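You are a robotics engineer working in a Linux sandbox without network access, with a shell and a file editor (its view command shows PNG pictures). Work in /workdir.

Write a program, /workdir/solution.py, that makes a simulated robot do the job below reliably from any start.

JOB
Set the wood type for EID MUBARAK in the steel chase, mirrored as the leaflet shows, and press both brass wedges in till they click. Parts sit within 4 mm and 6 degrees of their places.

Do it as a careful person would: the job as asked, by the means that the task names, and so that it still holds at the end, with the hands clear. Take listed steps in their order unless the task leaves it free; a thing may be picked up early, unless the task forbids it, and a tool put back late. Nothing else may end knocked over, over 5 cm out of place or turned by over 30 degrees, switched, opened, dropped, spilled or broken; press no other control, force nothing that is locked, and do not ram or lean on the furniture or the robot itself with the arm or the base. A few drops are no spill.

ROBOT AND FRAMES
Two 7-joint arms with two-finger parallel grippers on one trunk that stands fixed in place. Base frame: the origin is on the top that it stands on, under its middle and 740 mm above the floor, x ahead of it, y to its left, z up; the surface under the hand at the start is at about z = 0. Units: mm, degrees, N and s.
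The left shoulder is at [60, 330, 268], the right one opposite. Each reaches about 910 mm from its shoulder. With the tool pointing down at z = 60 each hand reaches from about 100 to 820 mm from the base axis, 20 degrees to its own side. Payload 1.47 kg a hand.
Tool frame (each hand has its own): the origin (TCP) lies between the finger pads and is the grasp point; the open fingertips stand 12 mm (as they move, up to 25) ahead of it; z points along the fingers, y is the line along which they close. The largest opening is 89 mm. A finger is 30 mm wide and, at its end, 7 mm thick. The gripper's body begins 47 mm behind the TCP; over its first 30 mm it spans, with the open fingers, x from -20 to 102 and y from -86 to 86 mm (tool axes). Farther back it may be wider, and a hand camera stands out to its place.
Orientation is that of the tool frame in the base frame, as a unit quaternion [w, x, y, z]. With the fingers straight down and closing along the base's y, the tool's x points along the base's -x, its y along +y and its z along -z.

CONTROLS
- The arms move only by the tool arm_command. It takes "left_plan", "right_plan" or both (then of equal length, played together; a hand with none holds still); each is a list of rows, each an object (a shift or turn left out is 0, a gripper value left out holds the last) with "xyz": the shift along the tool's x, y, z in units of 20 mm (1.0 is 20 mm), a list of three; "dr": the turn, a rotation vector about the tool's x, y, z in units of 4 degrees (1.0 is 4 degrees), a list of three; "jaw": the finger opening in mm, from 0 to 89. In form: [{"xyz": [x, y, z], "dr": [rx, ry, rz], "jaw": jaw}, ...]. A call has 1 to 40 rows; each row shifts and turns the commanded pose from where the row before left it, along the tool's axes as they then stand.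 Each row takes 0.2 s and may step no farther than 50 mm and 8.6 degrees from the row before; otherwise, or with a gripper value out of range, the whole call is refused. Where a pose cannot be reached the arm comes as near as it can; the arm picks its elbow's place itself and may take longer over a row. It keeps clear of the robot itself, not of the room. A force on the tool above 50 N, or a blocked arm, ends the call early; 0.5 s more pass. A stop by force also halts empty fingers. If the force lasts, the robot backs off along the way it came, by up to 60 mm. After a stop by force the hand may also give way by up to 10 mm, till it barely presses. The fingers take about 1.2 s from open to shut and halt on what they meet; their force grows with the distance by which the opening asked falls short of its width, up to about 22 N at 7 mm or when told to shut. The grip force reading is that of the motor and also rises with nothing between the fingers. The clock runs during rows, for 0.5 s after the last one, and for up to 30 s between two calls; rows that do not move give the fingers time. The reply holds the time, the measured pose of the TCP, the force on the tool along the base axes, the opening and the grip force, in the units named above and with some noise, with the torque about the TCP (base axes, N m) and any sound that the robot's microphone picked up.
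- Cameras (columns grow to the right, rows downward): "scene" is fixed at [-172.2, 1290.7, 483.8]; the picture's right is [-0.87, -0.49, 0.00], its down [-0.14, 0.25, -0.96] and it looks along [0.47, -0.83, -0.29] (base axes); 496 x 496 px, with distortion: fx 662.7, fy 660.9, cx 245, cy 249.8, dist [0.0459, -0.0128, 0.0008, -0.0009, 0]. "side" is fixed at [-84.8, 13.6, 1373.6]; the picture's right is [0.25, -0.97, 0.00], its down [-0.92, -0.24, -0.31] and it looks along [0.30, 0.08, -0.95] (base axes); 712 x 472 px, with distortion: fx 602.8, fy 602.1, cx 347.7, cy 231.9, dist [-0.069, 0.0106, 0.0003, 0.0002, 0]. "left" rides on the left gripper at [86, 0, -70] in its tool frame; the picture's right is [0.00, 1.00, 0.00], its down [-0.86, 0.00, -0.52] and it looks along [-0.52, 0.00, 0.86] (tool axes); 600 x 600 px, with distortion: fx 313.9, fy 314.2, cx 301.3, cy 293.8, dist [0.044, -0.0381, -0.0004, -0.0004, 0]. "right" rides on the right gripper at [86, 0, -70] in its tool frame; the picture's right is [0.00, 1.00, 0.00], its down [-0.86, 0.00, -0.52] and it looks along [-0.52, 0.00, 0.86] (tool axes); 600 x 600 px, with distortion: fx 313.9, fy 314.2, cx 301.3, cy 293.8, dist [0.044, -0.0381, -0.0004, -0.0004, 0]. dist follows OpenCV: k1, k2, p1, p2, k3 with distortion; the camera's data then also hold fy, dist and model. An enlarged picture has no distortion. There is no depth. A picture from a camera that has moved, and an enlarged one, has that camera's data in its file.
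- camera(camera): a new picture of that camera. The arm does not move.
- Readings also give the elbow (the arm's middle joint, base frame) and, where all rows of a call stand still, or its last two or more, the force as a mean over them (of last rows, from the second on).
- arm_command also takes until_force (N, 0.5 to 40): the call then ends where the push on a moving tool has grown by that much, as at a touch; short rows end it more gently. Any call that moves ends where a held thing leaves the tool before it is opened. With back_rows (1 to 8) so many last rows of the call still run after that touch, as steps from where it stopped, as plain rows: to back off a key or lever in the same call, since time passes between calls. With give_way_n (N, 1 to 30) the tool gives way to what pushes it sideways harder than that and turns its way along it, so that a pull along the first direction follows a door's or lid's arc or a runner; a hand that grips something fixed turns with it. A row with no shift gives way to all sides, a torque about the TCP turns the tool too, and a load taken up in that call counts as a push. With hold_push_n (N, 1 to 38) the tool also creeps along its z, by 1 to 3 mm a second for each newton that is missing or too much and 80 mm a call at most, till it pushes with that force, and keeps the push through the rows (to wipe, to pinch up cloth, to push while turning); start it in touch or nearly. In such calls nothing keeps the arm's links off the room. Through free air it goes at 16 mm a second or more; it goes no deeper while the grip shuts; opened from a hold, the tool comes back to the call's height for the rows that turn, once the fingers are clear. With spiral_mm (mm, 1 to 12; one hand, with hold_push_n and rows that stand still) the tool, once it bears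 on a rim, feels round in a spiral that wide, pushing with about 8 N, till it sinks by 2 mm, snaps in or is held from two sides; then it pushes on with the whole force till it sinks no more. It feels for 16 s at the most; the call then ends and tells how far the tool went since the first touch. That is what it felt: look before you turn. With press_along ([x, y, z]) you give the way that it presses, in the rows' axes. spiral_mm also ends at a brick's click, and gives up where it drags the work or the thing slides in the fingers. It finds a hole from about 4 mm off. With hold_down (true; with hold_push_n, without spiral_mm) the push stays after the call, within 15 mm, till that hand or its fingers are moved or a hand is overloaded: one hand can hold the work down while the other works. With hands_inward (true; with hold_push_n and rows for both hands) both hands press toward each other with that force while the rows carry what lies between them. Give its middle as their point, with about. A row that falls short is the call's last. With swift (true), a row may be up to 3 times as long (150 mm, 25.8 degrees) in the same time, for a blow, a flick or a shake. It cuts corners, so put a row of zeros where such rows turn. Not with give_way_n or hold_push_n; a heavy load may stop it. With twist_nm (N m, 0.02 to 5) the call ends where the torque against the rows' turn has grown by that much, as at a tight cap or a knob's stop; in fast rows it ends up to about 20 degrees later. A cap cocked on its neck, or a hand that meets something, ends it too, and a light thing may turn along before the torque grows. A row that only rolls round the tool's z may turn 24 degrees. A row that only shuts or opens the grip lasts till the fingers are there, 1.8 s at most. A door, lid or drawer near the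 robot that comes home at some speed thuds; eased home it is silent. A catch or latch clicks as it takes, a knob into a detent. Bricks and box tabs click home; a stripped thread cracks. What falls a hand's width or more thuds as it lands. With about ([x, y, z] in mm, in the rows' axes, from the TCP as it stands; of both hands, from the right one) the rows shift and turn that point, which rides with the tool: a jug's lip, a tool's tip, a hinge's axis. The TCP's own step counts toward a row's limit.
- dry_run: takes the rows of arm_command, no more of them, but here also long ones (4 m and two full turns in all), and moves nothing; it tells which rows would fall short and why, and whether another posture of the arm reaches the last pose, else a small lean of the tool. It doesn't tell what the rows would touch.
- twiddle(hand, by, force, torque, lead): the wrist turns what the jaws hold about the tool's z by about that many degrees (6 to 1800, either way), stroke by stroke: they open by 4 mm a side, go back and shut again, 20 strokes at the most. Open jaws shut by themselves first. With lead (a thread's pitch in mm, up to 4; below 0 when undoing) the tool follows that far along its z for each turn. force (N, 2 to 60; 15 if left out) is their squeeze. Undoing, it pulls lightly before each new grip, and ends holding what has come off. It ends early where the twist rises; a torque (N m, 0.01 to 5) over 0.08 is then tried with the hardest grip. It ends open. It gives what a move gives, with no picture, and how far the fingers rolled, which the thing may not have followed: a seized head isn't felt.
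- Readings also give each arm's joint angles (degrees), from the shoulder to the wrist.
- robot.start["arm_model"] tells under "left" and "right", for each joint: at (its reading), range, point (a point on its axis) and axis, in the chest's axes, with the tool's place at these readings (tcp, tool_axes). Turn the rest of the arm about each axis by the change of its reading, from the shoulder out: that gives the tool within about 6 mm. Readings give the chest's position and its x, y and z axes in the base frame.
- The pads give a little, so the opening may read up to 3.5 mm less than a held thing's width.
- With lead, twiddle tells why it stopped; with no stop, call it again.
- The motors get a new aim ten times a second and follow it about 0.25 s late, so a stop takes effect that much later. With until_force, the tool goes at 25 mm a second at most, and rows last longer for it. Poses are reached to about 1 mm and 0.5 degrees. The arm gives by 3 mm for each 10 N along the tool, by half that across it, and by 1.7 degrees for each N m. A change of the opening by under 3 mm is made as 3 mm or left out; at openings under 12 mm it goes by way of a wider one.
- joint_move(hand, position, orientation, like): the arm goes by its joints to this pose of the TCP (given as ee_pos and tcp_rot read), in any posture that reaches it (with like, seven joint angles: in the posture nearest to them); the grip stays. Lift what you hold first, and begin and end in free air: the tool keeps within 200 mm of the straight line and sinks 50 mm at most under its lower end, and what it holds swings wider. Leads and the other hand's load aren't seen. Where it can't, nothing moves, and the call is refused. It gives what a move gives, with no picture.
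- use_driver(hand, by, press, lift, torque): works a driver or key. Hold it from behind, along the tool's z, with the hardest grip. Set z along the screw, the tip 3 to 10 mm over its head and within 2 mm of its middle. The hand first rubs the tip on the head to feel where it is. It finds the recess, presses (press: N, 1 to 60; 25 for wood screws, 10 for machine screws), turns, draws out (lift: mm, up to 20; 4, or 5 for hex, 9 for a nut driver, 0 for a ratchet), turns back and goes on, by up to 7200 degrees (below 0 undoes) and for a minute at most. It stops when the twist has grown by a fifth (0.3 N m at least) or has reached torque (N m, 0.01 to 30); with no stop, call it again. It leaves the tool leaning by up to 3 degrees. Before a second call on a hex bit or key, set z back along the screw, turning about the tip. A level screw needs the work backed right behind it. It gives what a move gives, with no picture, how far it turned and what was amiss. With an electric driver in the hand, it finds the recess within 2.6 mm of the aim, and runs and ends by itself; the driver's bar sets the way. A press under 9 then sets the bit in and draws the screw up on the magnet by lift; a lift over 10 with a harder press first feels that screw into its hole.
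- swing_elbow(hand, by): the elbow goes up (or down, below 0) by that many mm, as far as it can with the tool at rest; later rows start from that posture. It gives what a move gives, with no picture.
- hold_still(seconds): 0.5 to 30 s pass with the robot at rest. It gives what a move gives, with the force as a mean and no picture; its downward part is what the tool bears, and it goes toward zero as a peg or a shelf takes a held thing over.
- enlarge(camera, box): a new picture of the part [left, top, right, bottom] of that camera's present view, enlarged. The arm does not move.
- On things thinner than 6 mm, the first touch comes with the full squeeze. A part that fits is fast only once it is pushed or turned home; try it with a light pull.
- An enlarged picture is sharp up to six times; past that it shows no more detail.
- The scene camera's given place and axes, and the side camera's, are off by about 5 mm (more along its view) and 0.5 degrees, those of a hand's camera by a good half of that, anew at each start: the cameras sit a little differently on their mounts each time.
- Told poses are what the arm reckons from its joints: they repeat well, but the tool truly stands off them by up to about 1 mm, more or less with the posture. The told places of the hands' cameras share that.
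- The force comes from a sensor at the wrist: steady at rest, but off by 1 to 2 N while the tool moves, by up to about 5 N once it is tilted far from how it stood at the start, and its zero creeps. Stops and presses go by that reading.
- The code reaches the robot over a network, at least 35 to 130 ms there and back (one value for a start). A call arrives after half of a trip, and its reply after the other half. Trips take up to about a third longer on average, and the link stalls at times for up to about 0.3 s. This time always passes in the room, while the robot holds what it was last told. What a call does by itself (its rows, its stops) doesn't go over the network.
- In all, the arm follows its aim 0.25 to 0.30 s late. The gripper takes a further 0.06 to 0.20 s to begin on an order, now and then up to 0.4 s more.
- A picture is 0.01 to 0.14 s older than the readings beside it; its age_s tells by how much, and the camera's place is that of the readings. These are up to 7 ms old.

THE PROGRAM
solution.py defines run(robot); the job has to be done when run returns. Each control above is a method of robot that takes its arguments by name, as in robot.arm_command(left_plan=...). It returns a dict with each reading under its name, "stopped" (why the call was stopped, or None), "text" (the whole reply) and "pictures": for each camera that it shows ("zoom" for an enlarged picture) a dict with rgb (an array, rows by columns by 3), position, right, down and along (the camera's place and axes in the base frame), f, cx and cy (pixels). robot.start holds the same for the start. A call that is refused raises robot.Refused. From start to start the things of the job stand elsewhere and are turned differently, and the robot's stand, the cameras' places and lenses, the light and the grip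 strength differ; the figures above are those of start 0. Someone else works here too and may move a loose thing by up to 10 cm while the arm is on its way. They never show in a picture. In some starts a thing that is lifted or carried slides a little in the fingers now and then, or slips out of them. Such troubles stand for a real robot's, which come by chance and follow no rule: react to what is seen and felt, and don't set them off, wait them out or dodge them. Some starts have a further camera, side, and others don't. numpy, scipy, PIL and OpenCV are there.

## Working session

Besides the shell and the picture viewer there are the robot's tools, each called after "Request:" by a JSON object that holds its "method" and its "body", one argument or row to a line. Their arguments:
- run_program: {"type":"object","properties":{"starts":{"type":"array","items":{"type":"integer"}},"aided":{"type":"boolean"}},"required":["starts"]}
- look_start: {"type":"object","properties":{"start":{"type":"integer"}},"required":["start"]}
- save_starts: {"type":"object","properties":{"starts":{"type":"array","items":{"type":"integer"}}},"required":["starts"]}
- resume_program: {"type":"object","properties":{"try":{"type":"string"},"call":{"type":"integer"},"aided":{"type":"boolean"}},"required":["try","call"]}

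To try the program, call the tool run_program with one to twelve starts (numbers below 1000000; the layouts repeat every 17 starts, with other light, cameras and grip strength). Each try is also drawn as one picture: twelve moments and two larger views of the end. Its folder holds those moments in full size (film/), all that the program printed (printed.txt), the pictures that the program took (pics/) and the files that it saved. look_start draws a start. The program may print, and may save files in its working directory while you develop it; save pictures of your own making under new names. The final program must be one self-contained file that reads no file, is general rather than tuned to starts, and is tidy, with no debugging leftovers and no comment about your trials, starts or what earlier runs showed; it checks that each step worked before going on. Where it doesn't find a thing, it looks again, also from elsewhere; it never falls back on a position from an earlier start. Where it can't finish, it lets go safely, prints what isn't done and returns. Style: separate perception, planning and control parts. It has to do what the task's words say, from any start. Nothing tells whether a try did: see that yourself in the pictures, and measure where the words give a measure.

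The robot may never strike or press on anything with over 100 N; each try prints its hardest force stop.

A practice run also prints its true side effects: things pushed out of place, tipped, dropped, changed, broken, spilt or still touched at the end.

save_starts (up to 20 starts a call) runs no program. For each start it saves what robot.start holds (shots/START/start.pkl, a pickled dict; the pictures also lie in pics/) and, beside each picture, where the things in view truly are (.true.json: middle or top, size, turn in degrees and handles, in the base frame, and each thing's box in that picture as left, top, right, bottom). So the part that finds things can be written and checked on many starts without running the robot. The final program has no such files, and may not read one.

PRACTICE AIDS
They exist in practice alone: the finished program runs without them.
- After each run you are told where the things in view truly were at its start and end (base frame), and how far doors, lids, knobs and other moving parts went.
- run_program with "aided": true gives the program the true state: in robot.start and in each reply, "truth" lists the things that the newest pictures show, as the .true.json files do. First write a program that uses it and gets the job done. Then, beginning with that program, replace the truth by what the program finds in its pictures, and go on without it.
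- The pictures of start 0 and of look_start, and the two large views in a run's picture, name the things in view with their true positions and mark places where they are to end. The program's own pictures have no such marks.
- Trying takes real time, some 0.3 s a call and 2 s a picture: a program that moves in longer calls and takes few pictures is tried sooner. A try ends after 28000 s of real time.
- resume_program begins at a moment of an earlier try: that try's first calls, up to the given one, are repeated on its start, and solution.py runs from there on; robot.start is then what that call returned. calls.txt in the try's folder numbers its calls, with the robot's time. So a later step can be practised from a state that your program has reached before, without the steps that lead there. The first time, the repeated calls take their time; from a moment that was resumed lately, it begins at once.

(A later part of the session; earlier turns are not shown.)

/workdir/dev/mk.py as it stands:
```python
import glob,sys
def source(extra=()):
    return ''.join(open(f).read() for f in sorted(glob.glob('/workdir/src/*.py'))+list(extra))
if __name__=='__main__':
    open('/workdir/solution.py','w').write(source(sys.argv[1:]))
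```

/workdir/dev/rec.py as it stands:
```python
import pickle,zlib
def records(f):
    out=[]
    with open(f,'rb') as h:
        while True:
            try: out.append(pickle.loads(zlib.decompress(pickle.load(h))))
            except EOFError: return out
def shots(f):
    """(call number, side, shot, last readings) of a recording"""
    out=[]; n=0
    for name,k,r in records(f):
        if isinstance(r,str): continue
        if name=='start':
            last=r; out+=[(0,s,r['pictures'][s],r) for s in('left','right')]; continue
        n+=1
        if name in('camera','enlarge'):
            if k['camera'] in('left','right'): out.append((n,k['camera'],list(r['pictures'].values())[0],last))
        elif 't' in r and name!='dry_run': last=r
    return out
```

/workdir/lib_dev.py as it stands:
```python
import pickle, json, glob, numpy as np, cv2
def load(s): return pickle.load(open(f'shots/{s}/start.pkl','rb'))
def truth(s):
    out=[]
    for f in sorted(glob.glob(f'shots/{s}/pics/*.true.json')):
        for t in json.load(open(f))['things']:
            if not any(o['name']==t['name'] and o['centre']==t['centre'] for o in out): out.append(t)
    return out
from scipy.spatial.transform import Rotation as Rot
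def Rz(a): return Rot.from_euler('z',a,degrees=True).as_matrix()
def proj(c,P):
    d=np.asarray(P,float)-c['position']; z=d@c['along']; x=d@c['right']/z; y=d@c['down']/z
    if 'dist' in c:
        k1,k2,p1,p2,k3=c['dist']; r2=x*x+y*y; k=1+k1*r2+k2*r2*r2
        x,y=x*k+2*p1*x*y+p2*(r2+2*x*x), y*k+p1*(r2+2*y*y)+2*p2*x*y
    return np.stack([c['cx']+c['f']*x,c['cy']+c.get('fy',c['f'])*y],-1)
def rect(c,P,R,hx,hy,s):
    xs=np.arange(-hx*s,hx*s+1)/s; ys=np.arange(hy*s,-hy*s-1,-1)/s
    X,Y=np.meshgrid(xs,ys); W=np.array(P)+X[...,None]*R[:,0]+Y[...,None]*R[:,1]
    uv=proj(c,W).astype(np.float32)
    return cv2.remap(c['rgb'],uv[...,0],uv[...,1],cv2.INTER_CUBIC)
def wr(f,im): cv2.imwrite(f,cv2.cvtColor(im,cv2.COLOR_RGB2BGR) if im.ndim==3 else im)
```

```bash
cd /workdir && cat src/40_job.py
```

```text
# ======================================================================================
# The job
# ======================================================================================

TOUCH_FORCE, PRESS_FORCES = 6.0, (30.0, 39.0)
RELEASE_ROOM = 8.0


class CannotFinish(Exception):
    pass


class Job:
    def __init__(self, robot):
        self.start = robot.start
        self.hands = Hands(robot)
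        self.scene = Scene()
        self.planner = Planner(robot.start, self.scene, self.hands.postures)
        self.clicked = []

    # ---- Getting about ----

    def travel(self, side, posture, pose=None, load=None):
        """Takes an arm to a posture by joint moves, or by rows where those are refused; tells whether it did."""
        hands, avoid = self.hands, []
        for _ in range(10):
            space = self.planner.space(side, hands.opening(side), load=load)
            route = space.joint_route(hands.postures[side], posture, avoid)
            if route is None:
                return False
            for via in route:
                before, last = hands.postures[side], np.array_equal(via, posture)
                aim = pose if last and pose is not None else space.arm.forward(via)[0]
                stop = hands.joint_move(side, aim, via)
                if stop == "refused":
                    poses = space.tool_way(before, via)
                    if poses is None or not hands.can_follow(side, poses):
                        avoid.append(np.array([before, via]))
                        break
                    stop = hands.follow(side, [*poses[:-1], aim])
                if stop or last:
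                    return not stop
                if np.abs(hands.postures[side] - via).max() > 10:
                    break
        return False

    def park(self, side):
        return self.planner.is_parked(side) or self.travel(side, self.planner.parking(side))

    def reach(self, side, posture, pose):
        """Brings an empty hand to a pose, with the other arm out of its way."""
        self.park(SIDES[1 - SIDES.index(side)])
        if np.abs(self.hands.postures[side] - posture).max() < 20:
            poses = between(self.hands.aims[side], pose)
            if self.planner.space(side, self.hands.opening(side)).hand_slack(poses).min() > 3:
                if not self.hands.follow(side, poses):
                    return True
        return self.travel(side, posture, pose)

    def reach_any(self, poses, costs=None, sides=SIDES):
        """Brings a hand to one of the poses; gives its side and the pose's index, or None."""
        for side, posture, k in self.planner.look(poses, sides, costs)[:4]:
            if self.reach(side, posture, poses[k]):
                return side, k
        return None

    def carry(self, side, part, above, put):
        """Takes a held part to the pose above its place, level where the arm can."""
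        hands, width = self.hands, self.hands.opening(side)
        load = body(part.kind, inverse(hands.aims[side]) @ part.pose)
        space = self.planner.space(side, width, load=load)
        cost, poses = space.level_route(hands.postures[side], hands.aims[side], above, between(above, put))
        if cost < 20 and hands.can_follow(side, [*poses, put]):
            arrived = not hands.follow(side, poses)
        else:
            higher = shift(z=25) @ above
            _, postures, costs = space.stances(put, between(put, higher))
            costs = costs + self.planner.effort(side, postures)
            arrived = not hands.follow(side, lift_of(hands.aims[side], 25)) and any(
                hands.holds(side, width) and self.travel(side, postures[k], higher, load) for k in np.argsort(costs)[:3])
            arrived = arrived and not hands.follow(side, [above])
        part.pose = hands.aims[side] @ load.pose
        return arrived

    # ---- Looking ----

    def well_seen(self, picture, steepest=50.0):
        balls = [np.vstack([arm.column, arm.balls(self.hands.postures[side])]) for side, arm in self.planner.arms.items()]
        balls += [b for side in SIDES for b in [placed_balls(self.hands.tool(side), BODY_BALLS)]
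                  if np.linalg.norm(b[:, :3] - picture.eye, axis=1).min() > 30]
        return self.scene.well_seen(picture, np.vstack([MAST_BALLS, *balls]), steepest)

    def inspect(self, side, place, radius=85.0):
        """Takes a sharp picture round a place and brings the scene up to date with it."""
        picture = self.hands.picture(side, place, radius)
        self.scene.follow_chase(picture)
        self.scene.take_in(picture, self.well_seen(picture, 62))
        return picture

    def scan(self, side, picture):
        """Looks closer at what may be unknown parts in a wide picture; gives the cells that it covers."""
        scene, mask = self.scene, self.well_seen(picture)
        scene.follow_chase(picture, search=True)
        left, misses = mask.copy(), 0
        while misses < 2 and not scene.is_complete():
            spots = scene.unknown_spots(picture, left)
            if not spots:
                break
            count, place = len(scene.parts), spots[0][1]
            self.inspect(side, place)
            left &= np.linalg.norm((TABLE - place)[..., :2], axis=-1) > 30
            misses += len(scene.parts) <= count
        return mask

    def search(self, unseen, found, height, pictures=None):
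        """Looks over the table from a height, where most is unseen, until something is found."""
        unseen, tried = unseen.copy(), []
        enough = 0.015 * unseen.sum()
        while not found() and unseen.sum() > enough and len(tried) < 12:
            poses, costs = survey_poses(unseen, height, self.hands.mounts["left"], tried)
            choice = self.reach_any(poses, costs) if poses else None
            if choice is None:
                break
            tried.append(poses[choice[1]])
            picture = self.hands.picture(choice[0])
            unseen[self.scan(choice[0], picture)] = 0
            if pictures is not None:
                pictures.append(picture)
        return found()

    def likely_cells(self, near=None):
        """Weights for where on the table to look first: round a place, else before the leaflet."""
        reach = np.min([np.linalg.norm((TABLE - arm.shoulder)[..., :2], axis=-1) for arm in self.planner.arms.values()], 0)
        cells = self.scene.open_table() & (reach > 75) & (reach < 800) & (np.linalg.norm(TABLE, axis=-1) > 80)
        if near is not None:
            return cells * (np.linalg.norm((TABLE - near)[..., :2], axis=-1) < 150) * 1.0
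        x, y, _ = np.moveaxis(apply(inverse(self.scene.leaflet), TABLE), -1, 0)
        return cells * (TABLE[..., 0] > 60) * (np.abs(x) < 470) * (y > -470) * (y < 130) * 1.0

    def find_leaflet(self):
        """Calibrates the hands' cameras and finds the leaflet, raising and tilting the hands if need be."""
        hands, shots = self.hands, self.start["pictures"]
        fixed = [Picture(shot) for name, shot in shots.items() if name not in SIDES]
        taken = {side: [shots[side]] for side in SIDES}
        pictures = []
        for tilt, yaw in ((0, 0), (22, 0), (0, 35), (0, -70)):
            for side in SIDES:
                if tilt or yaw:
                    aim = hands.aims[side]
                    hands.follow(side, [shift(z=2 * tilt) @ shift(*aim[:3, 3]) @ turn(Z, yaw) @ pose_of(axes=aim[:3, :3]) @ turn(Y, -tilt)])
                    taken[side].append(hands.shoot(side))
                hands.calibrate(side, taken[side])
                pictures.append(hands.as_picture(side, taken[side][-1]))
            self.scene.leaflet = find_leaflet(fixed + pictures)
            if self.scene.leaflet is not None:
                return pictures
        raise CannotFinish("the leaflet was not found")

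    def survey(self):
        scene = self.scene
        pictures = self.find_leaflet()
        unseen = self.likely_cells()
        for side, picture in zip(SIDES, pictures[-2:]):
            unseen[self.scan(side, picture)] = 0
        self.search(unseen, lambda: False, 370, pictures)
        self.find(lambda: scene.chase is not None, "the chase")
        pose, matches = refine_leaflet(pictures, scene.leaflet)
        if matches.max() > 0.5:
            scene.leaflet = pose
        scene.boards = find_boards(pictures, scene.open_table() & ~scene.over_chase(TABLE, 4))

    def find(self, found, name, near=None):
        """Searches near a place first, then all over the table and from lower down."""
        if near is not None and self.search(self.likely_cells(near), found, 260):
            return
        for height in (330, 250):
            if self.search(self.likely_cells(), found, height):
                return
        raise CannotFinish(name + " was not found")

    def study_wedge(self, wedge):
        """Looks along a wedge's length until it is sure which end is the tapered one."""
        tried = []
        while not wedge.sure and len(tried) < 3 and wedge in self.scene.parts:
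            poses, costs = end_views(wedge.pose, self.hands.mounts["left"], tried)
            choice = self.reach_any(poses, costs)
            if choice is None:
                return
            tried.append(poses[choice[1]])
            picture = self.inspect(choice[0], wedge.pose[:3, 3], 55)
            if wedge in self.scene.parts:
                self.scene.find_taper(picture, wedge)

    # ---- Moving a part ----

    def pick(self, part, step):
        """Looks at a part from above it, grips and lifts it. Gives None when it holds it, else what was amiss."""
        hands, side, grasp = self.hands, step.side, step.grasp
        expected = part.pose
        if not self.reach(side, step.posture, approach_of(expected @ grasp.pose)[-1]):
            return "unreachable"
        self.inspect(side, expected[:3, 3])
        if part not in self.scene.parts or distance(part.pose, expected) > 9 or angle_between(part.pose, expected) > 9:
            return "elsewhere"
        pick = part.pose @ grasp.pose
        way_in = approach_of(pick)[::-1][1:].tolist() + [pick]
        way_in = np.array(way_in)
        if self.planner.space(side, grasp.opening, part).hand_slack(way_in).min() < -0.8:
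            return "elsewhere"
        if not hands.can_follow(side, [*way_in, *lift_of(pick)]):
            return "unreachable"
        if abs(hands.opening(side) - grasp.opening) > 2:
            hands.set_jaw(side, grasp.opening)
        hands.follow(side, way_in, until_force=TOUCH_FORCE)
        if distance(hands.tool(side), pick) < 2.5:
            hands.set_jaw(side, grasp.width - 10)
            if hands.holds(side, grasp.width):
                part.pose, part.held = hands.aims[side] @ inverse(grasp.pose), True
                hands.follow(side, lift_of(hands.aims[side], self.lift_height(part)))
                part.pose = hands.aims[side] @ inverse(grasp.pose)
                return None
            hands.set_jaw(side, grasp.opening)
        hands.follow(side, approach_of(hands.aims[side]))
        return "missed"

    def lift_height(self, part):
        return max(LIFT + CHASE_FLOOR - lowest(part.kind, part.pose), 20)

    def put(self, part, step):
        """Takes a held part to the step's goal and lowers it there; tells whether it stands there."""
        hands, scene, side = self.hands, self.scene, step.side
        in_hand = inverse(step.grasp.pose)
        goal_in_chase = inverse(scene.chase) @ step.goal

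        def poses():
            goal = scene.chase @ goal_in_chase if step.final else step.goal
            entry = entry_of(part.kind, goal) if step.final else goal
            return shift(z=LIFT) @ entry @ inverse(in_hand), entry @ inverse(in_hand), goal @ inverse(in_hand)

        for _ in range(6):
            above, entry, home = poses()
            if not hands.holds(side, step.grasp.width) or not self.carry(side, part, above, entry):
                return False
            picture = hands.picture(side)
            tool = hands.tool(side)
            part.pose = tool @ in_hand
            if scene.follow_held(picture, part, tool):
                in_hand = inverse(tool) @ part.pose
            part.pose = hands.aims[side] @ in_hand
            if step.final and not scene.follow_chase(picture, search=True) and not self.find_chase_holding(side, part):
                return False
            above, entry, home = poses()
            if distance(above, hands.aims[side]) > 10 or angle_between(above, hands.aims[side]) > 12:
                continue
            sink = 1.0 if not step.final else -1.2 if part.kind == "wedge" else -0.8
            bottom = shift(z=-sink) @ entry
            hands.follow(side, [shift(z=LIFT - 8) @ entry, *between(shift(z=LIFT - 8) @ entry, bottom, 3)], until_force=TOUCH_FORCE)
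            part.pose = hands.aims[side] @ in_hand
            if not hands.holds(side, step.grasp.width):
                return False
            short = hands.tool(side)[2, 3] - entry[2, 3]
            if not step.final and short > 4:
                scene.bumps.append(step.goal[:3, 3])
                return short < 11
            if short < (4.5 if part.kind == "wedge" else 2.5):
                if step.final and part.kind != "wedge":
                    slid = shift(*(home - entry)[:3, 3] * (1 + 0.3 / SIDE_GAP)) @ bottom
                    hands.follow(side, between(hands.aims[side], slid, 1.5), until_force=TOUCH_FORCE)
                    part.pose = hands.aims[side] @ in_hand
                return True
            hands.follow(side, [shift(z=above[2, 3] - hands.aims[side][2, 3]) @ hands.aims[side]])
            part.pose = hands.aims[side] @ in_hand
        return False

    def find_chase_holding(self, side, part):
        """Looks for the chase from higher up, with a part in the hand."""
        hands = self.hands
        in_hand = inverse(hands.aims[side]) @ part.pose
        for _ in range(2):
            higher = lift_of(hands.aims[side], 90)
            if not self.planner.space(side).can_follow(hands.postures[side], higher) or hands.follow(side, higher):
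                return False
            part.pose = hands.aims[side] @ in_hand
            if self.scene.follow_chase(hands.picture(side), search=True):
                return True
        return False

    def put_aside(self, part, step):
        """Lowers a held part onto a free spot, as it hangs."""
        hands, side = self.hands, step.side
        in_hand = inverse(hands.aims[side]) @ part.pose
        up = upper_axis(part.pose)
        for spot in self.planner.spots(part):
            put = shift(*spot[:2], np.abs(up) @ HALF[part.kind]) @ level(part.pose, up) @ inverse(in_hand)
            if not hands.holds(side, step.grasp.width):
                return
            if self.planner.space(side, step.grasp.opening).hand_slack(put[None])[0] > 0:
                if self.carry(side, part, shift(z=LIFT) @ put, put):
                    hands.follow(side, between(hands.aims[side], shift(z=-1.5) @ put, 5), until_force=TOUCH_FORCE)
                    part.pose = hands.aims[side] @ in_hand
                    return

    def take_step(self, part, step):
        """Carries out a step and looks at where the part is then. Gives what was amiss, or None."""
        hands, scene, side = self.hands, self.scene, step.side
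        amiss = self.pick(part, step)
        if amiss:
            return amiss
        if not self.put(part, step):
            amiss = "unreachable"
            self.put_aside(part, step)
        part.held, part.felt = False, True
        if not hands.holds(side, step.grasp.width):
            scene.parts.remove(part)
            amiss = "lost"
        hands.set_jaw(side, step.grasp.width + RELEASE_ROOM)
        hands.follow(side, lift_of(hands.aims[side], CLEAR_HEIGHT))
        self.inspect(side, part.pose[:3, 3] * (1, 1, 0) + 15 * Z, 110)
        return amiss

    # ---- Filling the chase ----

    def sits(self, part, slot):
        offset, angle = self.scene.misfit(part, slot)
        allowed = (2.8, 2.0, 4.0) if part.kind == "wedge" else (2.3, 2.0, 2.0)
        return bool(np.all(np.abs(offset - 0.5 * X * (part.kind != "wedge")) < allowed)) and angle < 4.5

    def fill(self, slot):
        """Brings a part of the slot's kind into it."""
        scene, refused, missed, last_seen = self.scene, [], [], None
        for _ in range(20):
            if not scene.loose(slot.kind):
                self.find(lambda: bool(scene.loose(slot.kind)), "the " + slot.kind, last_seen)
            goal = scene.chase @ slot.pose
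            part = min(scene.loose(slot.kind), key=lambda loose: distance(loose.pose, goal))
            last_seen = part.pose[:3, 3]
            if self.sits(part, slot):
                part.slot = slot
                return
            if not part.sure:
                self.study_wedge(part)
                if part not in scene.parts:
                    continue
            step = self.planner.next_step(part, goal, refused)
            if step is None:
                break
            amiss = self.take_step(part, step)
            if amiss == "unreachable" or amiss == "missed" and step.key in missed:
                refused.append(step.key)
            elif amiss == "missed":
                part.felt = False
                missed.append(step.key)
            elif amiss != "elsewhere":
                refused, missed = [], []
            last_seen = part.pose[:3, 3]
        raise CannotFinish("the " + slot.kind + " could not be set")

    def press(self, slot):
        """Presses a wedge home with the shut fingertips until it clicks."""
        hands, wedge = self.hands, self.scene.in_slot(slot)
        for force in PRESS_FORCES:
            side, pose = self.planner.pressing(wedge) or (None, None)
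            if side is None:
                break
            posture, touch = pose
            hands.set_jaw(side, 0)
            if not self.reach(side, posture, lift_of(touch, CLEAR_HEIGHT)[-1]):
                continue
            heard = len(hands.sounds)
            near = shift(z=5) @ touch
            if not hands.follow(side, between(hands.aims[side], near), until_force=TOUCH_FORCE):
                hands.follow(side, between(near, shift(z=-4 - 0.3 * force) @ touch, 1), until_force=force)
            hands.follow(side, [lift_of(touch, CLEAR_HEIGHT)[-1]], jaw=47)
            if any(word in sound for sound in hands.sounds[heard:] for word in ("snap", "click")):
                self.clicked.append(slot)
                return
        raise CannotFinish("a wedge did not click")

    def run(self):
        self.survey()
        for slot in SLOTS:
            self.fill(slot)
            if slot.kind == "wedge":
                self.press(slot)

    def report(self):
        missing = [slot.kind for slot in SLOTS if self.scene.in_slot(slot) is None]
        return "not set: %s; wedges that clicked: %d of %d" % (", ".join(missing) or "nothing", len(self.clicked), len(LINES))


def run(robot):
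    job = Job(robot)
    try:
        job.run()
        print("Done: the type is set and both wedges have clicked.")
    except CannotFinish as reason:
        print("Not finished, as %s (%s)." % (reason, job.report()))
```

```bash
cd /workdir && cat src/22_steps.py src/30_control.py
```

```text
# ---- Grasps, and the steps that bring a part to its place ----

SIDES = ("left", "right")
DOWNWARD = np.diag([-1.0, 1.0, -1.0, 1.0])
HOVER, LIFT, CLEAR_HEIGHT, SIDE_GAP = 72.0, 44.0, 64.0, 3.5
Grasp = namedtuple("Grasp", "pose width opening")
Step = namedtuple("Step", "cost side grasp goal final posture key")


def lean_of(poses):
    return np.degrees(np.arccos(np.clip(-poses[..., 2, 2], -1, 1)))


def grasps_across(kind, axis, heading, flip):
    """Tool poses in a part's frame that close across one of its axes and come from one heading round that
    axis, with their costs. They differ in how deep and how far aside they hold it."""
    half = HALF[kind]
    closing, above = np.eye(3)[axis], np.eye(3)[1 if axis == 2 else 2]
    ahead = -apply(turn(closing, heading), above)
    across = closing * (-1 if flip else 1)
    axes = np.column_stack([np.cross(across, ahead), across, ahead])
    usual = 13 - half[2]
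    depth, aside = grid(usual + np.array([0, 2, 4.5, 7]), np.arange(-12, 12.1, 1.0)).reshape(-1, 2).T
    tips = np.outer(aside, axes[:, 0]) - np.outer(depth, ahead)
    face = grid(*[np.arange(0.75 - h, h, 1.5) if k != axis else [0] for k, h in enumerate(half)]).reshape(-1, 3)
    face = face[face[:, 2] < half[2] - RELIEF * (kind != "wedge")]
    on_pad = (face - tips[:, None]) @ axes
    area = np.sum((np.abs(on_pad[..., 0]) < FINGER_HALF_WIDTH) & (on_pad[..., 2] < 0), 1) * 1.5 ** 2
    poses = np.repeat(pose_of(axes=axes)[None], len(tips), 0)
    poses[:, :3, 3] = tips - tip_reach(2 * half[axis]) * ahead
    costs = 0.1 * np.abs(aside) + 0.4 * (depth - usual) + 100 / np.maximum(area, 1)
    return poses[area > 55], costs[area > 55]


def approach_of(tool):
    """The poses from the grasp back to where the hand hovers and looks."""
    return between(tool, tool @ shift(z=-HOVER))


def lift_of(tool, height=LIFT):
    return between(tool, shift(z=height) @ tool)


def entry_of(kind, goal):
    """Where a part goes down into its slot, before it is slid home."""
    return goal @ shift(x=-SIDE_GAP * (kind != "wedge"))


class Planner:
    """Chooses what the arms do, from what the scene holds and where the arms are."""

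    def __init__(self, start, scene, postures):
        self.arms = {side: Arm(start, side) for side in SIDES}
        self.scene, self.postures = scene, postures
        self.rests = {}

    def robot_balls(self, side, posture):
        arm = self.arms[side]
        hand = np.vstack([BODY_BALLS, [(0, y, z, 32) for y in (-50, 0, 50) for z in (-5, -45)]])
        return np.vstack([arm.column, arm.balls(posture), placed_balls(arm.forward(posture)[0], hand)])

    def space(self, side, opening=FULL_OPENING, without=None, load=None, beside_parked=False):
        other = SIDES[1 - SIDES.index(side)]
        posture = self.parking(other) if beside_parked else self.postures[other]
        return Space(self.arms[side], backdrop(self.scene.leaflet), self.scene.boxes(without),
                     np.vstack([MAST_BALLS, self.robot_balls(other, posture)]), opening, load)

    def parking(self, side):
        """A folded posture that faces away from the work as far as the wall allows."""
        now = self.postures[side]
        if side not in self.rests:
            space = Space(self.arms[side], backdrop(self.scene.leaflet), [], MAST_BALLS)
            postures = np.array([(-heading, -25, 0, 125, 0, 80, 0) for heading in (80, 60, 100, 120)]
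                                + [(-heading, -60, 0, 125, 0, 105, 0) for heading in (40, 20, 0, -20)], float)
            postures[:, 6] = np.clip(now[6], -140, 140)
            self.rests[side] = next((posture for posture in postures[space.slack(postures) > 25]
                                     if space.joint_route(now, posture) is not None), now)
        return np.r_[self.rests[side][:6], np.clip(now[6], -140, 140)]

    def is_parked(self, side):
        return np.abs(self.postures[side] - self.parking(side))[:6].max() < 15

    def effort(self, side, postures):
        """About how long it takes until this arm is in each of the postures."""
        other = SIDES[1 - SIDES.index(side)]
        return np.abs(postures - self.postures[side]).max(-1) / JOINT_SPEED + 4 * (not self.is_parked(other))

    def look(self, poses, sides=SIDES, costs=None):
        """The side and posture that take a hand most easily to one of the poses, with the pose's index."""
        options = []
        for side in sides:
            space = self.space(side, beside_parked=True)
            for k in np.flatnonzero(space.hand_slack(np.array(poses)) > 12):
                postures, _, discomfort = space.stances(poses[k], most=6)
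                totals = discomfort + self.effort(side, postures) + (0 if costs is None else costs[k])
                options += [(total, side, posture, k) for total, posture in zip(totals, postures)]
        return [option[1:] for option in sorted(options, key=lambda option: option[0])]

    def holds(self, part, axes, rest):
        """The ways to hold a part that suit both how it lies and how it is to rest, the cheapest first."""
        found = []
        for axis, heading in itertools.product(axes, range(0, 360, 15)):
            ahead = -apply(turn(np.eye(3)[axis], heading), np.eye(3)[1 if axis == 2 else 2])
            leans = [np.degrees(np.arccos(np.clip(-pose[2, :3] @ ahead, -1, 1))) for pose in (part.pose, rest)]
            if max(leans) < 62 and min(leans) < 47:
                found += [((leans[0] / 22) ** 2 + (leans[1] / 22) ** 2, (axis, heading, flip)) for flip in (0, 1)]
        return sorted(found)

    def steps(self, part, goals, final, axes, refused):
        """Steps that take a part to one of the goals in one go. The goals share their way up."""
        found = []
        for lean_cost, hold in self.holds(part, axes, goals[0]):
            if lean_cost > min((step.cost for step in found), default=np.inf) - 4:
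                break
            poses, costs = grasps_across(part.kind, *hold)
            width = 2 * HALF[part.kind][hold[0]]
            for side in SIDES:
                if len(poses) and (side, hold, final) not in refused:
                    found += self.steps_with(side, part, poses, costs + lean_cost, width, goals, final, hold)
        return sorted(found, key=lambda step: step.cost)

    def steps_with(self, side, part, poses, costs, width, goals, final, hold):
        if distance(part.pose, shift(*self.arms[side].shoulder)) > 900:
            return []
        wide, narrow, shut = (self.space(side, width + room, part, beside_parked=True) for room in (13, 7, 0))
        slacks = [space.hand_slack(part.pose @ poses) for space in (wide, narrow)]
        roomy = slacks[0] > np.minimum(slacks[1] - 1, 2)
        slack = np.minimum(np.where(roomy, *slacks), shut.hand_slack(part.pose @ poses) + 1)
        costs = np.where(slack > 0, costs + 0.4 * np.maximum(3 - slack, 0) + 1.0 * ~roomy, np.inf)
        steps, picks = [], {}
        for rank, goal in enumerate(goals):
            if len(steps) >= 3 or not np.isfinite(costs.min()):
                break
            slack = np.minimum(shut.hand_slack(goal @ poses), narrow.hand_slack(goal @ poses))
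            totals = np.where(slack > (0 if final else 1), costs + 0.8 * np.maximum(0.8 - slack, 0), np.inf)
            k = totals.argmin()
            if not np.isfinite(totals[k]):
                continue
            pick, put = part.pose @ poses[k], goal @ poses[k]
            if k not in picks:
                free = narrow.hand_slack(np.vstack([approach_of(pick), lift_of(pick)])).min() > 0
                picks[k] = narrow.stances(pick, approach_of(pick)) if free else ([], [], [])
            low, high, pick_costs = picks[k]
            if not len(low):
                break
            there, _, put_costs = narrow.stances(put, lift_of(put, LIFT + 20))
            if len(there) and narrow.hand_slack(lift_of(put)).min() > 0:
                onward = (np.abs(low[:, None] - there).max(-1) / 30 + put_costs).min(1)
                total = totals[k] + pick_costs + self.effort(side, high) + onward + 0.05 * rank
                grasp = Grasp(poses[k], width, width + (13 if roomy[k] else 7))
                steps.append(Step(total.min(), side, grasp, goal, final, high[total.argmin()], (side, hold, final)))
        return steps

    def spots(self, part):
        """Free places on the table between the things, the handiest first."""
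        places = TABLE[::2, ::2].reshape(-1, 3)
        places = places[self.scene.is_on_table(places)]
        room = np.min([box_distance(box, places) for box in self.scene.boxes(part) + [backdrop(self.scene.leaflet)[0][0]]]
                      + [np.linalg.norm(places, axis=1) - 110]
                      + [np.linalg.norm((places - bump)[:, :2], axis=1) - 50 for bump in self.scene.bumps], 0)
        chase = self.scene.chase[:3, 3]
        awkward = [np.abs(np.linalg.norm((p - arm.shoulder)[..., :2], axis=-1) - 400).clip(100) / 100
                   for p in (places, chase) for arm in self.arms.values()]
        costs = (np.minimum(awkward[0] + awkward[2], awkward[1] + awkward[3]) * 2 - np.minimum(room, 80) / 20
                 + np.linalg.norm(places - chase, axis=1) / 250 + np.linalg.norm(places - part.pose[:3, 3], axis=1) / 400)
        costs[room < np.linalg.norm(HALF[part.kind][:2]) + 10] = np.inf
        chosen = []
        while len(chosen) < 8 and costs.min(initial=np.inf) < np.inf:
            chosen.append(places[costs.argmin()])
            costs[np.linalg.norm(places - chosen[-1], axis=1) < 60] = np.inf
        return chosen

    def put_downs(self, part, up, spot, yaws, refused):
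        """Steps that put a part down on a spot with one of its axes upward."""
        rest = level(part.pose, up)
        axes = [k for k in (1, 0, 2) if not up[k] and abs(part.pose[2, k]) < 0.6]
        goals = [shift(*spot[:2], np.abs(up) @ HALF[part.kind]) @ turn(Z, yaw) @ rest for yaw in yaws]
        return self.steps(part, goals, False, axes, refused)

    def choices(self, part, goal, refused, spots, may_move):
        """Steps toward a goal: the last one, then such that turn the part the right way up, then such
        that only move it. Each comes with the cost of the whole way."""
        for step in self.steps(part, [goal], True, [1], refused)[:1]:
            yield step.cost, step
        ups = [] if part.pose[2, 2] > 0.7 else [Z] if part.pose[2, 2] > -0.5 else [X, -X, Y, -Y]
        for spot, up in itertools.product(spots, ups):
            for step in self.put_downs(part, up, spot, (0, 40, -40, 80, -80, 120, -120, 160, -160), refused)[:2]:
                yield step.cost + self.onward_cost(part, step.goal, goal), step
        for spot, yaw in itertools.product(spots[:4] if may_move else [], range(0, 360, 45)):
            for step in self.put_downs(part, upper_axis(part.pose), spot, [yaw], refused)[:1]:
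                yield step.cost + self.onward_cost(part, step.goal, goal) + 6, step

    def onward_cost(self, part, pose, goal):
        real, part.pose = part.pose, pose
        costs = (cost for cost, _ in self.choices(part, goal, (), [pose[:3, 3]], False))
        cost = next((cost for cost in costs if cost < np.inf), np.inf if pose[2, 2] > -0.5 else 200)
        part.pose = real
        return cost

    def next_step(self, part, goal, refused=()):
        """The first step of a good way that brings a part to its goal, or None."""
        best, good_enough = (np.inf, None), np.interp(part.pose[2, 2], (-1, 0, 1), (62, 34, 24))
        for cost, step in self.choices(part, goal, refused, self.spots(part), True):
            best = min(best, (cost, step), key=lambda choice: choice[0])
            good_enough += 1
            if best[0] < good_enough:
                break
        return best[1]

    def pressing(self, wedge):
        """The side, and the posture above and the pose at which shut fingertips touch a wedge's top; or None."""
        top = apply(wedge.pose, HALF["wedge"] * Z)
        options = []
        for side, flip, lean in itertools.product(SIDES, (0, 180), (0, 10, -10, 28, -28)):
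            axes = flat(0, 0, 0, yaw_of(self.scene.chase)) @ turn(Y, lean) @ turn(Z, flip) @ DOWNWARD
            edge = turn(Z, flip)[:3, :3] @ X * FINGER_HALF_WIDTH * (1 if lean >= 0 else -1)
            aside = apply(turn(Z, yaw_of(self.scene.chase)), X * (0 if lean else HALF["wedge"][0] - 2.5))
            touch = shift(*top + aside) @ axes @ shift(edge[0], 0, -tip_reach(0))
            space = self.space(side, 0, wedge, beside_parked=True)
            if space.hand_slack(touch[None])[0] > -0.5:
                _, postures, costs = space.stances(touch, lift_of(touch, CLEAR_HEIGHT))
                costs = costs + self.effort(side, postures) + (lean / 5) ** 2
                options += [(cost, side, (posture, touch)) for cost, posture in zip(costs, postures)]
        return min(options, key=lambda option: option[0])[1:] if options else None


def looking(eye, heading, slant, mount):
    """The tool pose that puts a hand's camera at the eye, looking down with a slant toward a heading."""
    axes = turn(Z, heading) @ DOWNWARD @ turn(Y, np.degrees(np.arctan2(-mount[0, 2], mount[2, 2])) - slant)
    return shift(*eye) @ axes @ shift(*-mount[:3, 3])


def survey_poses(unseen, height, mount, tried):
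    """Tool poses from which a hand's camera sees much that is unseen, and costs for seeing less."""
    offsets = grid(*[np.arange(-50, 51) * TABLE_STEP] * 2, [0])[:, :, 0]
    options = []
    for heading in range(0, 360, 45):
        ahead, aside, _ = np.moveaxis(apply(turn(Z, -heading), offsets), -1, 0) / (height - 20)
        view = (ahead > -0.38) & (ahead < 0.55) & (np.abs(aside) < 0.72 + 0.25 * ahead)
        gains = cv2.filter2D(unseen.astype(np.float32), -1, view.astype(np.float32), borderType=cv2.BORDER_CONSTANT)
        options += [(gain, place, heading) for gain, place in zip(gains[::11, ::11].ravel(), TABLE[::11, ::11].reshape(-1, 3))]
    options = sorted((option for option in options if option[0] > 0.01 * unseen.sum() + 1), key=lambda option: -option[0])
    options = options[:30] + options[30:300:9]
    poses = [(looking(place + height * Z, heading, 17, mount), 16 * (1 - gain / options[0][0])) for gain, place, heading in options]
    poses = [(pose, cost) for pose, cost in poses
             if all(distance(pose, old) > 100 or angle_between(pose, old) > 60 for old in tried)]
    return [pose for pose, _ in poses], [cost for _, cost in poses]


def end_views(pose, mount, tried):
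    """Tool poses from which a hand's camera sees a wedge's tapered profile, and costs for seeing it less well."""
    length = np.degrees(np.arctan2(pose[1, 1], pose[0, 1]))
    views = []
    for end, askew, (slant, cost), roll in itertools.product((0, 180), (0, 25, -25), ((38, 0), (28, 1)), (0, 90, -90)):
        heading = length + end + askew
        sight = apply(turn(Z, heading) @ turn(Y, -slant), -Z)
        tool = looking(pose[:3, 3] - 215 * sight, heading + roll, 20 if roll else slant + 6, mount)
        if all(distance(tool, old) > 70 for old in tried):
            views.append((tool, cost + abs(askew) / 12 + abs(roll) / 45))
    return [tool for tool, _ in views], [cost for _, cost in views]


# ======================================================================================
# Control
# ======================================================================================

class Hands:
    """The two arms with their grippers and cameras. Moves give the reason for a stop, or None."""

    def __init__(self, robot):
        self.robot = robot
        self.postures, self.sounds = {}, []
        self.note(robot.start)
        self.aims = {side: self.tool(side) for side in SIDES}
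        self.lenses = {side: robot.start["pictures"][side] for side in SIDES}
        self.told_mounts = {side: inverse(self.tool(side)) @ Picture.told_pose(self.lenses[side]) for side in SIDES}
        self.mounts = dict(self.told_mounts)

    def note(self, reply):
        self.reply = reply
        self.postures.update({side: np.array(reply[side + "_joint angles"]) for side in SIDES})
        if reply.get("heard"):
            self.sounds.append(str(reply["heard"]))
        return reply.get("stopped")

    def tool(self, side):
        quaternion = np.roll(self.reply[side + "_tcp_rot"], -1)
        return pose_of(self.reply[side + "_ee_pos"], Rotation.from_quat(quaternion).as_matrix())

    def opening(self, side):
        return self.reply[side + "_opening"]

    def holds(self, side, width):
        return -4.5 < self.opening(side) - width < 2.5

    def calibrate(self, side, shots):
        """Finds the camera's true place on its hand from the open fingers in its pictures."""
        pictures = [Picture(shot, self.told_mounts[side]) for shot in shots]
        found = fit(pictures, finger_rims(), np.eye(4), (4, 4, 4, 0.02, 0.02, 0.02), 6.0)
        if share(found) > 0.7:
            self.mounts[side] = shift(*-found.pose[:3, 3]) @ self.told_mounts[side]
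        return share(found) > 0.7

    def shoot(self, camera):
        return self.robot.camera(camera=camera)["pictures"][camera]

    def as_picture(self, side, shot):
        tool = self.tool(side)
        return Picture(shot, tool @ self.mounts[side], hand_boxes(tool, self.opening(side)))

    def picture(self, side, middle=None, radius=None):
        """A picture from a hand's camera: all that it sees, or enlarged to this radius round a point."""
        if middle is None:
            return self.as_picture(side, self.shoot(side))
        view = Picture(self.lenses[side], self.tool(side) @ self.mounts[side])
        half = int(np.clip(radius / view.pixel_size(middle), 50, view.size.min() / 2))
        column, row = np.clip(view.project(middle), half, view.size - half).astype(int).tolist()
        reply = self.robot.enlarge(camera=side, box=[column - half, row - half, column + half, row + half])
        return self.as_picture(side, reply["pictures"]["zoom"])

    def rows(self, side, poses):
        rows, last = [], self.aims[side]
        for pose in poses:
            for stage in between(last, pose, 45):
                change, last = inverse(last) @ stage, stage
                rows.append({"xyz": (change[:3, 3] / 20).tolist(), "dr": (turn_vector(change) / 4).tolist()})
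        return rows

    def can_follow(self, side, poses):
        reply = self.robot.dry_run(**{side + "_plan": self.rows(side, poses)[:40]})
        return not any("fall short" in key for key in reply)

    def follow(self, side, poses, jaw=None, until_force=None):
        rows = self.rows(side, poses)
        if jaw is not None:
            rows[0]["jaw"] = float(jaw)
        options = {} if until_force is None else {"until_force": until_force}
        stop = None
        while rows and not stop:
            stop = self.note(self.robot.arm_command(**{side + "_plan": rows[:40]}, **options))
            rows = rows[40:]
        tool = self.tool(side)
        if stop or distance(tool, poses[-1]) > 3 or angle_between(tool, poses[-1]) > 2.5:
            self.aims[side] = tool
            return stop or "fell short"
        self.aims[side] = poses[-1]
        return None

    def joint_move(self, side, pose, posture):
        quaternion = np.roll(Rotation.from_matrix(pose[:3, :3]).as_quat(), 1)
        try:
            stop = self.note(self.robot.joint_move(hand=side, position=pose[:3, 3].tolist(),
                                                   orientation=quaternion.tolist(), like=posture.tolist()))
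        except self.robot.Refused:
            return "refused"
        arrived = not stop and distance(self.tool(side), pose) < 3
        self.aims[side] = pose if arrived else self.tool(side)
        return None if arrived else stop or "fell short"

    def set_jaw(self, side, opening):
        return self.note(self.robot.arm_command(**{side + "_plan": [{"jaw": float(np.clip(opening, 0, FULL_OPENING))}]}))
```

```bash
cd /workdir && cat dev/wrap.py dev/look.py dev/data.py dev/replay.py dev/lg.py; ls dev runs
```

```text
# ---------------- development wrapper ----------------
import pickle as _pickle, time as _time, traceback as _tb, zlib as _zlib, os as _os
_LOG = [None]; _T = [0.0, 0]
def _show(p): return '(%.1f %.1f %.1f yaw %.1f tilt %.1f)' % (*p[:3, 3], yaw_of(p), np.degrees(np.arccos(np.clip(p[2, 2], -1, 1))))
def _fmt(a):
    if isinstance(a, Part): return '%s%s%s' % (a.kind, '' if a.sure else '?', _show(a.pose))
    if isinstance(a, Step): return 'Step(%.1f %s %s final=%s g=%s open %.0f goal %s)' % (a.cost, a.side, a.key[1], a.final, np.round(a.grasp.pose[:3, 3], 1), a.grasp.opening, _show(a.goal))
    if isinstance(a, Slot): return 'slot:' + a.kind
    if isinstance(a, Picture): return 'pic'
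    if isinstance(a, np.ndarray):
        if a.shape == (4, 4): return _show(a)
        return str(np.round(a, 1).tolist()) if a.size <= 7 else 'arr%s' % (a.shape,)
    if isinstance(a, (list, tuple)): return '[%s]' % ' '.join(map(_fmt, a)) if len(a) <= 4 else 'list%d' % len(a)
    if callable(a): return 'fn'
    if isinstance(a, float): return '%.2f' % a
    return str(a)[:90]
def log(*a):
    if _LOG[0]: _LOG[0].write('%4d %6.1f %s\n' % (_T[1], _T[0], ' '.join(x if isinstance(x, str) else _fmt(x) for x in a))); _LOG[0].flush()
_depth = [0]
def _trace(cls, name, before=False):
    f = getattr(cls, name)
    def g(self, *a, **k):
        if before: log('  ' * _depth[0] + '> ' + name, *a)
        t = _time.process_time(); _depth[0] += 1
        try: r = f(self, *a, **k)
        finally: _depth[0] -= 1
        log('  ' * _depth[0] + '< ' + name, *a, '=>', r, '[%.1fs]' % (_time.process_time() - t), _show(self.chase) if name == 'follow_chase' and r else '')
        return r
    setattr(cls, name, g)
for _n in ('fill', 'press', 'take_step', 'survey', 'study_wedge', 'search', 'put_aside', 'check', 'find'):
    if hasattr(Job, _n): _trace(Job, _n, True)
for _c, _ns in ((Job, ('pick', 'put', 'travel', 'carry', 'sits', 'find_leaflet')), (Planner, ('next_step', 'pressing')), (Hands, ('calibrate',)),
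                (Scene, ('follow_chase', 'follow_part', 'identify', 'find_taper', 'follow_held', 'misfit'))):
    for _n in _ns:
        if hasattr(_c, _n): _trace(_c, _n)
class _Recorder:
    def __init__(s, robot, out):
        s._r, s._f = robot, out and open(out, 'wb'); s.start, s.Refused = robot.start, robot.Refused
        s._save(('start', {}, robot.start))
    def _save(s, item):
        if s._f: _pickle.dump(_zlib.compress(_pickle.dumps(item), 1), s._f); s._f.flush()
    def __getattr__(s, name):
        def call(**k):
            try: r = getattr(s._r, name)(**k)
            except s.Refused as e:
                log('    REFUSED', name, str(e)[:300]); s._save((name, k, str(e))); raise
            _T[0] = r.get('t', _T[0]); _T[1] += 1; s._save((name, k, r))
            side = k.get('hand') or ('left' if 'left_plan' in k else 'right')
            if name in ('arm_command', 'joint_move'):
                rows = k.get(side + '_plan', [])
                log('      .', name[:3], side, 'n=%d' % len(rows), 'jaw=%s' % rows[0]['jaw'] if rows and 'jaw' in rows[0] else '', str(r[side + '_ee_pos']), 'o=%s' % r[side + '_opening'],
                    'F', str(r[side + '_contact_force']), 'q', str([round(x) for x in r[side + '_joint angles']]), 'STOP ' + str(r['stopped'])[:110] if r.get('stopped') else '', 'HEARD ' + str(r['heard']) if r.get('heard') else '')
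            elif name == 'dry_run':
                if any('short' in x for x in r): log('      . dry', r['text'][:400])
            else: log('      .', name, str(k))
            return r
        return call
_run = run
def run(robot, out='rec.pkl', logname='log.txt'):
    _LOG[0] = open(logname, 'w'); _T[:] = 0.0, 0; t = _time.time()
    try: _run(_Recorder(robot, out))
    except Exception:
        log(_tb.format_exc()); print(_tb.format_exc()[-700:])
    print('sim %.0f s, real %.0f s, %d calls' % (_T[0], _time.time() - t, _T[1]))
# look.py run:call:x,y,z[:r] ... crops of the last picture up to that call
import sys; sys.path.insert(0,'/workdir/dev')
from data import *
ims=[];labs=[];C={}
for a in sys.argv[1:]:
    run,n,*rest=a.split(':'); C[run]=C.get(run) or pictures(run); P=[p for p in C[run] if p.n<=int(n)][-1]
    ims.append(crop(P,shift(*map(float,rest[0].split(','))),[],float(rest[1]) if len(rest)>1 else 45,300) if rest else P.rgb); labs.append('%s %d'%(run[-7:],P.n))
wr('/tmp/a.png',tile(ims,min(len(ims),5),300,labs))
import sys; sys.path.insert(0,'/workdir/dev')
from common import *; from rec import *
def tool_of(r,side): return pose_of(r[side+'_ee_pos'],Rotation.from_quat(np.roll(r[side+'_tcp_rot'],-1)).as_matrix())
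def pictures(run):
    S=shots(f'runs/{run}/rec.pkl'); mounts={}; out=[]
    for n,side,shot,r in S:
        T=tool_of(r,side)
        if side not in mounts:
            told=inverse(T)@Picture.told_pose(shot); f=fit([Picture(shot,told)],finger_rims(),np.eye(4),(4,4,4,.02,.02,.02),6.0); mounts[side]=shift(*-f.pose[:3,3])@told
        P=Picture(shot,T@mounts[side],hand_boxes(T,r[side+'_opening'])); P.n,P.side,P.tool,P.run,P.open,P.zoom=n,side,T,run,r[side+'_opening'],'dist' not in shot; P.rgb=shot['rgb']; out.append(P)
    return out
def crop(P,pose,items,r=35,sz=200):
    c=P.project(pose[:3,3]); h=r/P.pixel_size(pose[:3,3]); k=sz/(2*h)
    A=np.array([[k,0,sz/2-k*c[0]],[0,k,sz/2-k*c[1]]]); im=cv2.warpAffine(np.clip(P.rgb*1.3,0,255).astype(np.uint8),A,(sz,sz),flags=cv2.INTER_CUBIC)
    for shape,ps,col in items:
        p,_,_=shape.edges(apply(inverse(ps),P.eye)); p=apply(ps,p); p=p[P.sees(p)]
        for u in P.project(p)@A[:,:2].T+A[:,2]: cv2.circle(im,(int(u[0]*16),int(u[1]*16)),10,col,-1,cv2.LINE_AA,4)
    return im
def fl(P):
    Q=copy.copy(P); Q.rgb=P.rgb.astype(np.float32); return Q
RUNS=[('011_start0',0,['crescent']),('011_start5',5,['crescent','E','I'])]
from common import *
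from rec import records
import common
class Stop(BaseException): pass
class Replay:
    class Refused(Exception): pass
    def __init__(s,run,upto):
        s.R=records('/workdir/runs/%s/rec.pkl'%run); s.start=s.R[0][2]; s.i=1; s.n=0; s.upto=upto
    def __getattr__(s,name):
        def call(**k):
            if s.n>=s.upto or s.i>=len(s.R): raise Stop
            nm,kk,r=s.R[s.i]; s.i+=1
            if nm!=name: print('diverged at',s.n,nm,name); raise Stop
            if isinstance(r,str): raise s.Refused(r)
            s.n+=1; return r
        return call
def replay(run,upto,what='run'):
    job=Job(Replay(run,upto))
    try: getattr(job,what)()
    except Stop: pass
    return job
import sys,re
# lg.py run [pattern] [n] : compact high level log
run=sys.argv[1]; pat=sys.argv[2] if len(sys.argv)>2 else ''; n=int(sys.argv[3]) if len(sys.argv)>3 else 40; low='low' in sys.argv
f=run if '/' in run else '/workdir/runs/%s/log.txt'%run
on=False; out=[]
for l in open(f):
    if not on and not (re.search(pat,l) if not pat.isdigit() else l.split()[0].isdigit() and int(l.split()[0])>=int(pat)): continue
    on=True
    if not low and re.search(r'      \. (?!.*(STOP|HEARD|dry))|identify pic.*None|follow_chase pic =>|follow_part.*True|< travel.*True|< carry.*True|< sits|> take_step|< study_w|< pick.*None|< put .*True|< fill|< take_step.*None|follow_held.*True|follow_chase.*True',l): continue
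    if 'next_step' in l: l=re.sub(r'next_step (\S+\(.*?\)) \(.*?\) ',r'next_step \1 ',l)
    else: l=re.sub(r'Step\(.*goal \([^)]*\)\)','S',l)
    l=re.sub(r' q \[.*?\]','',l) if 'q' not in sys.argv else l
    l=re.sub(r'\[[01]\.\ds\]| pic| slot:\w+(?= =>)|yaw |tilt |\.0\b','',l); l=re.sub(r' +',' ',l).strip()
    out.append(l[:190])
print('\n'.join(out[:n]))
dev:
base.py
bundle.py
common.py
data.py
e1.py
e2.py
e3.py
e4.py
e5.py
e6.py
e7.py
e8.py
ed.py
glyphs.pkl
glyphs.py
jm.py
k1.py
k2.py
kin.py
leaf.py
leafs.pkl
leaftex.npy
lg.py
lg.sh
look.py
mk.py
mock.py
mont.py
p1.py
p2.py
p3.py
p4.py
p5.py
plan.py
rec.py
replay.py
t1.py
t2.py
t3.py
t4.py
wrap.py

runs:
002_start3
003_start3
004_start3
005_start3
006_start3
007_start3
008_start3
009_start0
009_start5
010_start0
010_start5
011_start0
011_start5
012_start0
012_start2
012_start3
012_start5
013_start1
013_start10
013_start12
013_start4
013_start6
013_start7
013_start8
013_start9
```

```bash
cd /workdir && python3 dev/lg.py 013_start8 "> fill slot:wedge" 8; echo ...; python3 dev/lg.py 013_start8 270 24; echo; python3 dev/lg.py 013_start4 "> fill slot:M" 14; cat dev/common.py
```

```text
113 148.8 > fill slot:wedge
113 148.8 < misfit wedge(554 261.7 7.2 -4.5 90) => [[-127.1, -12.8, -8.6] 107.87]
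113 148.8 < next_step wedge(554 261.7 7.2 -4.5 90) [] => Step(17.3 left (1, 60, 0) final=False g=[23.5 0. 18.2] open 47 goal (544 208 10.5 73.5 0))
127 168.4 < misfit wedge(543.9 206.7 11.4 73.1 10.1) => [[-156.4, 37.1, -4.3] 67.41]
127 168.4 < next_step wedge(543.9 206.7 11.4 73.1 10.1) [] => Step(5 left (1, 0, 0) final=True g=[-9. 0. 27.4] open 47 goal (448.5 336.2 15.7 139.7 0.1))
129 170.4 <k wedge(545 208.6 10 73.2 0) S => elsewhere
129 170.4 < take_step wedge(545 208.6 10 73.2 0) S => elsewhere
129 170.4 < misfit wedge(545 208.6 10 73.2 0) => [[-156.1, 35, -5.7] 66.57]
...
280 380.4 < misfit K(495.6 365.8 16.9 140.5 0) => [[-0.1, 0.3, 1] 0.17]
280 380.4 > fill slot:wedge
280 380.4 < misfit wedge(756.1 581.9 10.1 -141.9 180) => [[-40.9, -332.3, -4.4] 179.89]
280 380.4 < next_step wedge(756.1 581.9 10.1 -141.9 180) [] => Step(15.7 left (0, 225, 0) final=False g=[ 0. 20.5 -21.9] open 28 goal (496 528 17 -141.9 90)) [2.6s]
282 385.6 < follow_part wedge(756.1 581.9 10.1 -141.9 180) => False
282 385.6 < identify True [756.6, 581, 11] => wedge?(755.3 583.1 10.2 -141.8 180)
282 385.6 <k wedge(756.1 581.9 10.1 -141.9 180) S => elsewhere
282 385.6 < take_step wedge(756.1 581.9 10.1 -141.9 180) S => elsewhere
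282 385.6 < misfit wedge?(755.3 583.1 10.2 -141.8 180) => [[-39.6, -332.7, -4.2] 179.89]
282 385.6 > study_wedge wedge?(755.3 583.1 10.2 -141.8 180)
285 390 < find_taper wedge?(755.3 583.1 10.2 -141.8 180) => None
287 392.9 < find_taper wedge?(754.9 582.1 10.3 -141.4 180) => None
289 396.2 < find_taper wedge(756 582.1 10.3 -142.3 180) => None
289 396.2 < next_step wedge(756 582.1 10.3 -142.3 180) [] => Step(14.6 left (0, 210, 1) final=False g=[ 0. 15.7 -23.2] open 28 goal (496 528 17 -142.3 90)) [2.6s]
291 401.6 < follow_part wedge(756 582.1 10.3 -142.3 180) => False
291 401.6 <k wedge(756 582.1 10.3 -142.3 180) S => elsewhere
291 401.6 < take_step wedge(756 582.1 10.3 -142.3 180) S => elsewhere
291 401.6 > find fn the wedge [756, 582.1, 10.3]
291 401.6 > search arr(160, 230) fn 260
294 404.2 < identify True [756.1, 580.7, 11] => wedge?(755.3 582.3 10.2 -142.2 180)
294 404.2 < search arr(160, 230) fn 260 => True
294 404.2 < find fn the wedge [756, 582.1, 10.3] => None
294 404.2 < misfit wedge?(755.3 582.3 10.2 -142.2 180) => [[-40, -332.1, -4.3] 179.88]
294 404.2 > study_wedge wedge?(755.3 582.3 10.2 -142.2 180)

156 240.1 > fill slot:M
156 240.1 < misfit M(149.2 -245.4 11.5 80.7 0) => [[144.4, -167, -4.7] 170.55]
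156 240.1 < next_step M(149.2 -245.4 11.5 80.7 0) [] => Step(18.2 left (1, 30, 1) final=True g=[ 2.8 0. 28.9] open 47 goal (315.8 -100.5 16.2 -89.8 0.2))
162 252.9 < follow_part M(149.2 -245.4 11.5 80.7 0) => False
162 252.9 <k M(149.2 -245.4 11.5 80.7 0) S => elsewhere
162 252.9 < take_step M(149.2 -245.4 11.5 80.7 0) S => elsewhere
162 252.9 > find fn the M [149.2, -245.4, 11.5]
162 252.9 > search arr(160, 230) fn 260
166 257.5 < identify False [148, -242, 26] => M(148.7 -242.4 11.4 81 0)
166 257.5 < search arr(160, 230) fn 260 => True
166 257.5 < find fn the M [149.2, -245.4, 11.5] => None
166 257.5 < misfit M(148.7 -242.4 11.4 81 0) => [[143.3, -166.7, -5] 170.76]
166 257.5 < next_step M(148.7 -242.4 11.4 81 0) [] => Step(14.4 left (1, 30, 1) final=True g=[ 2.8 0. 28.9] open 47 goal (314.9 -98.4 14.9 -89.8 0.4))
169 264.4 < follow_part M(148.7 -242.4 11.4 81 0) => False
import sys,pickle,glob,json,time; sys.path[:0]=['/workdir','/workdir/dev']
import mk
open('/tmp/sol.py','w').write(mk.source()); sys.path.insert(0,'/tmp')
from sol import *
import sol
from lib_dev import load,truth,wr
np.set_printoptions(suppress=True,precision=2,linewidth=200)
def kind_of(n):
    w=n.split()
    return 'wedge' if 'wedge' in n else 'chase' if 'chase' in n else 'board' if 'board' in n else 'leaflet' if 'leaflet' in n else w[1].upper() if w[0]=='letter' else w[0]
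def tpose(t):
    k=kind_of(t['name']); c=t['centre']
    if k in('chase','board'): return flat(c[0],c[1],0,t['yaw']+90*(k=='board' and t['size'][0]<t['size'][1]))
    if k=='wedge': return flat(c[0],c[1],t['foot_top_z'][0]+7.5,t['yaw'])@turn(Y,-90) if t['tilt']>45 else flat(c[0],c[1],t['foot_top_z'][0]+10.5,t['yaw'])
    return flat(c[0],c[1],sum(t['foot_top_z'])/2,t['yaw'])
def draw(pic,items,k=1):
    im=cv2.resize(pic.rgb.astype(np.uint8),None,fx=k,fy=k,interpolation=cv2.INTER_CUBIC)
    for shape,pose,col in items:
        p,_,_=shape.edges(apply(inverse(pose),pic.eye)); p=apply(pose,p); p=p[pic.sees(p)]
        for u in (pic.project(p)+.5)*k-.5: cv2.circle(im,(int(u[0]*16),int(u[1]*16)),16,col,-1,cv2.LINE_AA,4)
    return im
def tile(ims,n,sz,labels=None):
    out=[]
    for i,im in enumerate(ims):
        k=sz/max(im.shape[:2]); im=cv2.resize(im,None,fx=k,fy=k,interpolation=cv2.INTER_AREA if k<1 else cv2.INTER_CUBIC)
        c=np.zeros((sz,sz,3),np.uint8); c[:im.shape[0],:im.shape[1]]=im[:sz,:sz]
        if labels: cv2.putText(c,str(labels[i]),(3,14),0,0.45,(0,255,255),1)
        out.append(c)
    while len(out)%n: out.append(out[0]*0)
    return np.vstack([np.hstack(out[i:i+n]) for i in range(0,len(out),n)])
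def pk(f): return pickle.load(open(f,'rb'))
def show(p): return f'{p[:3,3]} yaw {yaw_of(p):.1f} z {p[:3,2]}'
```

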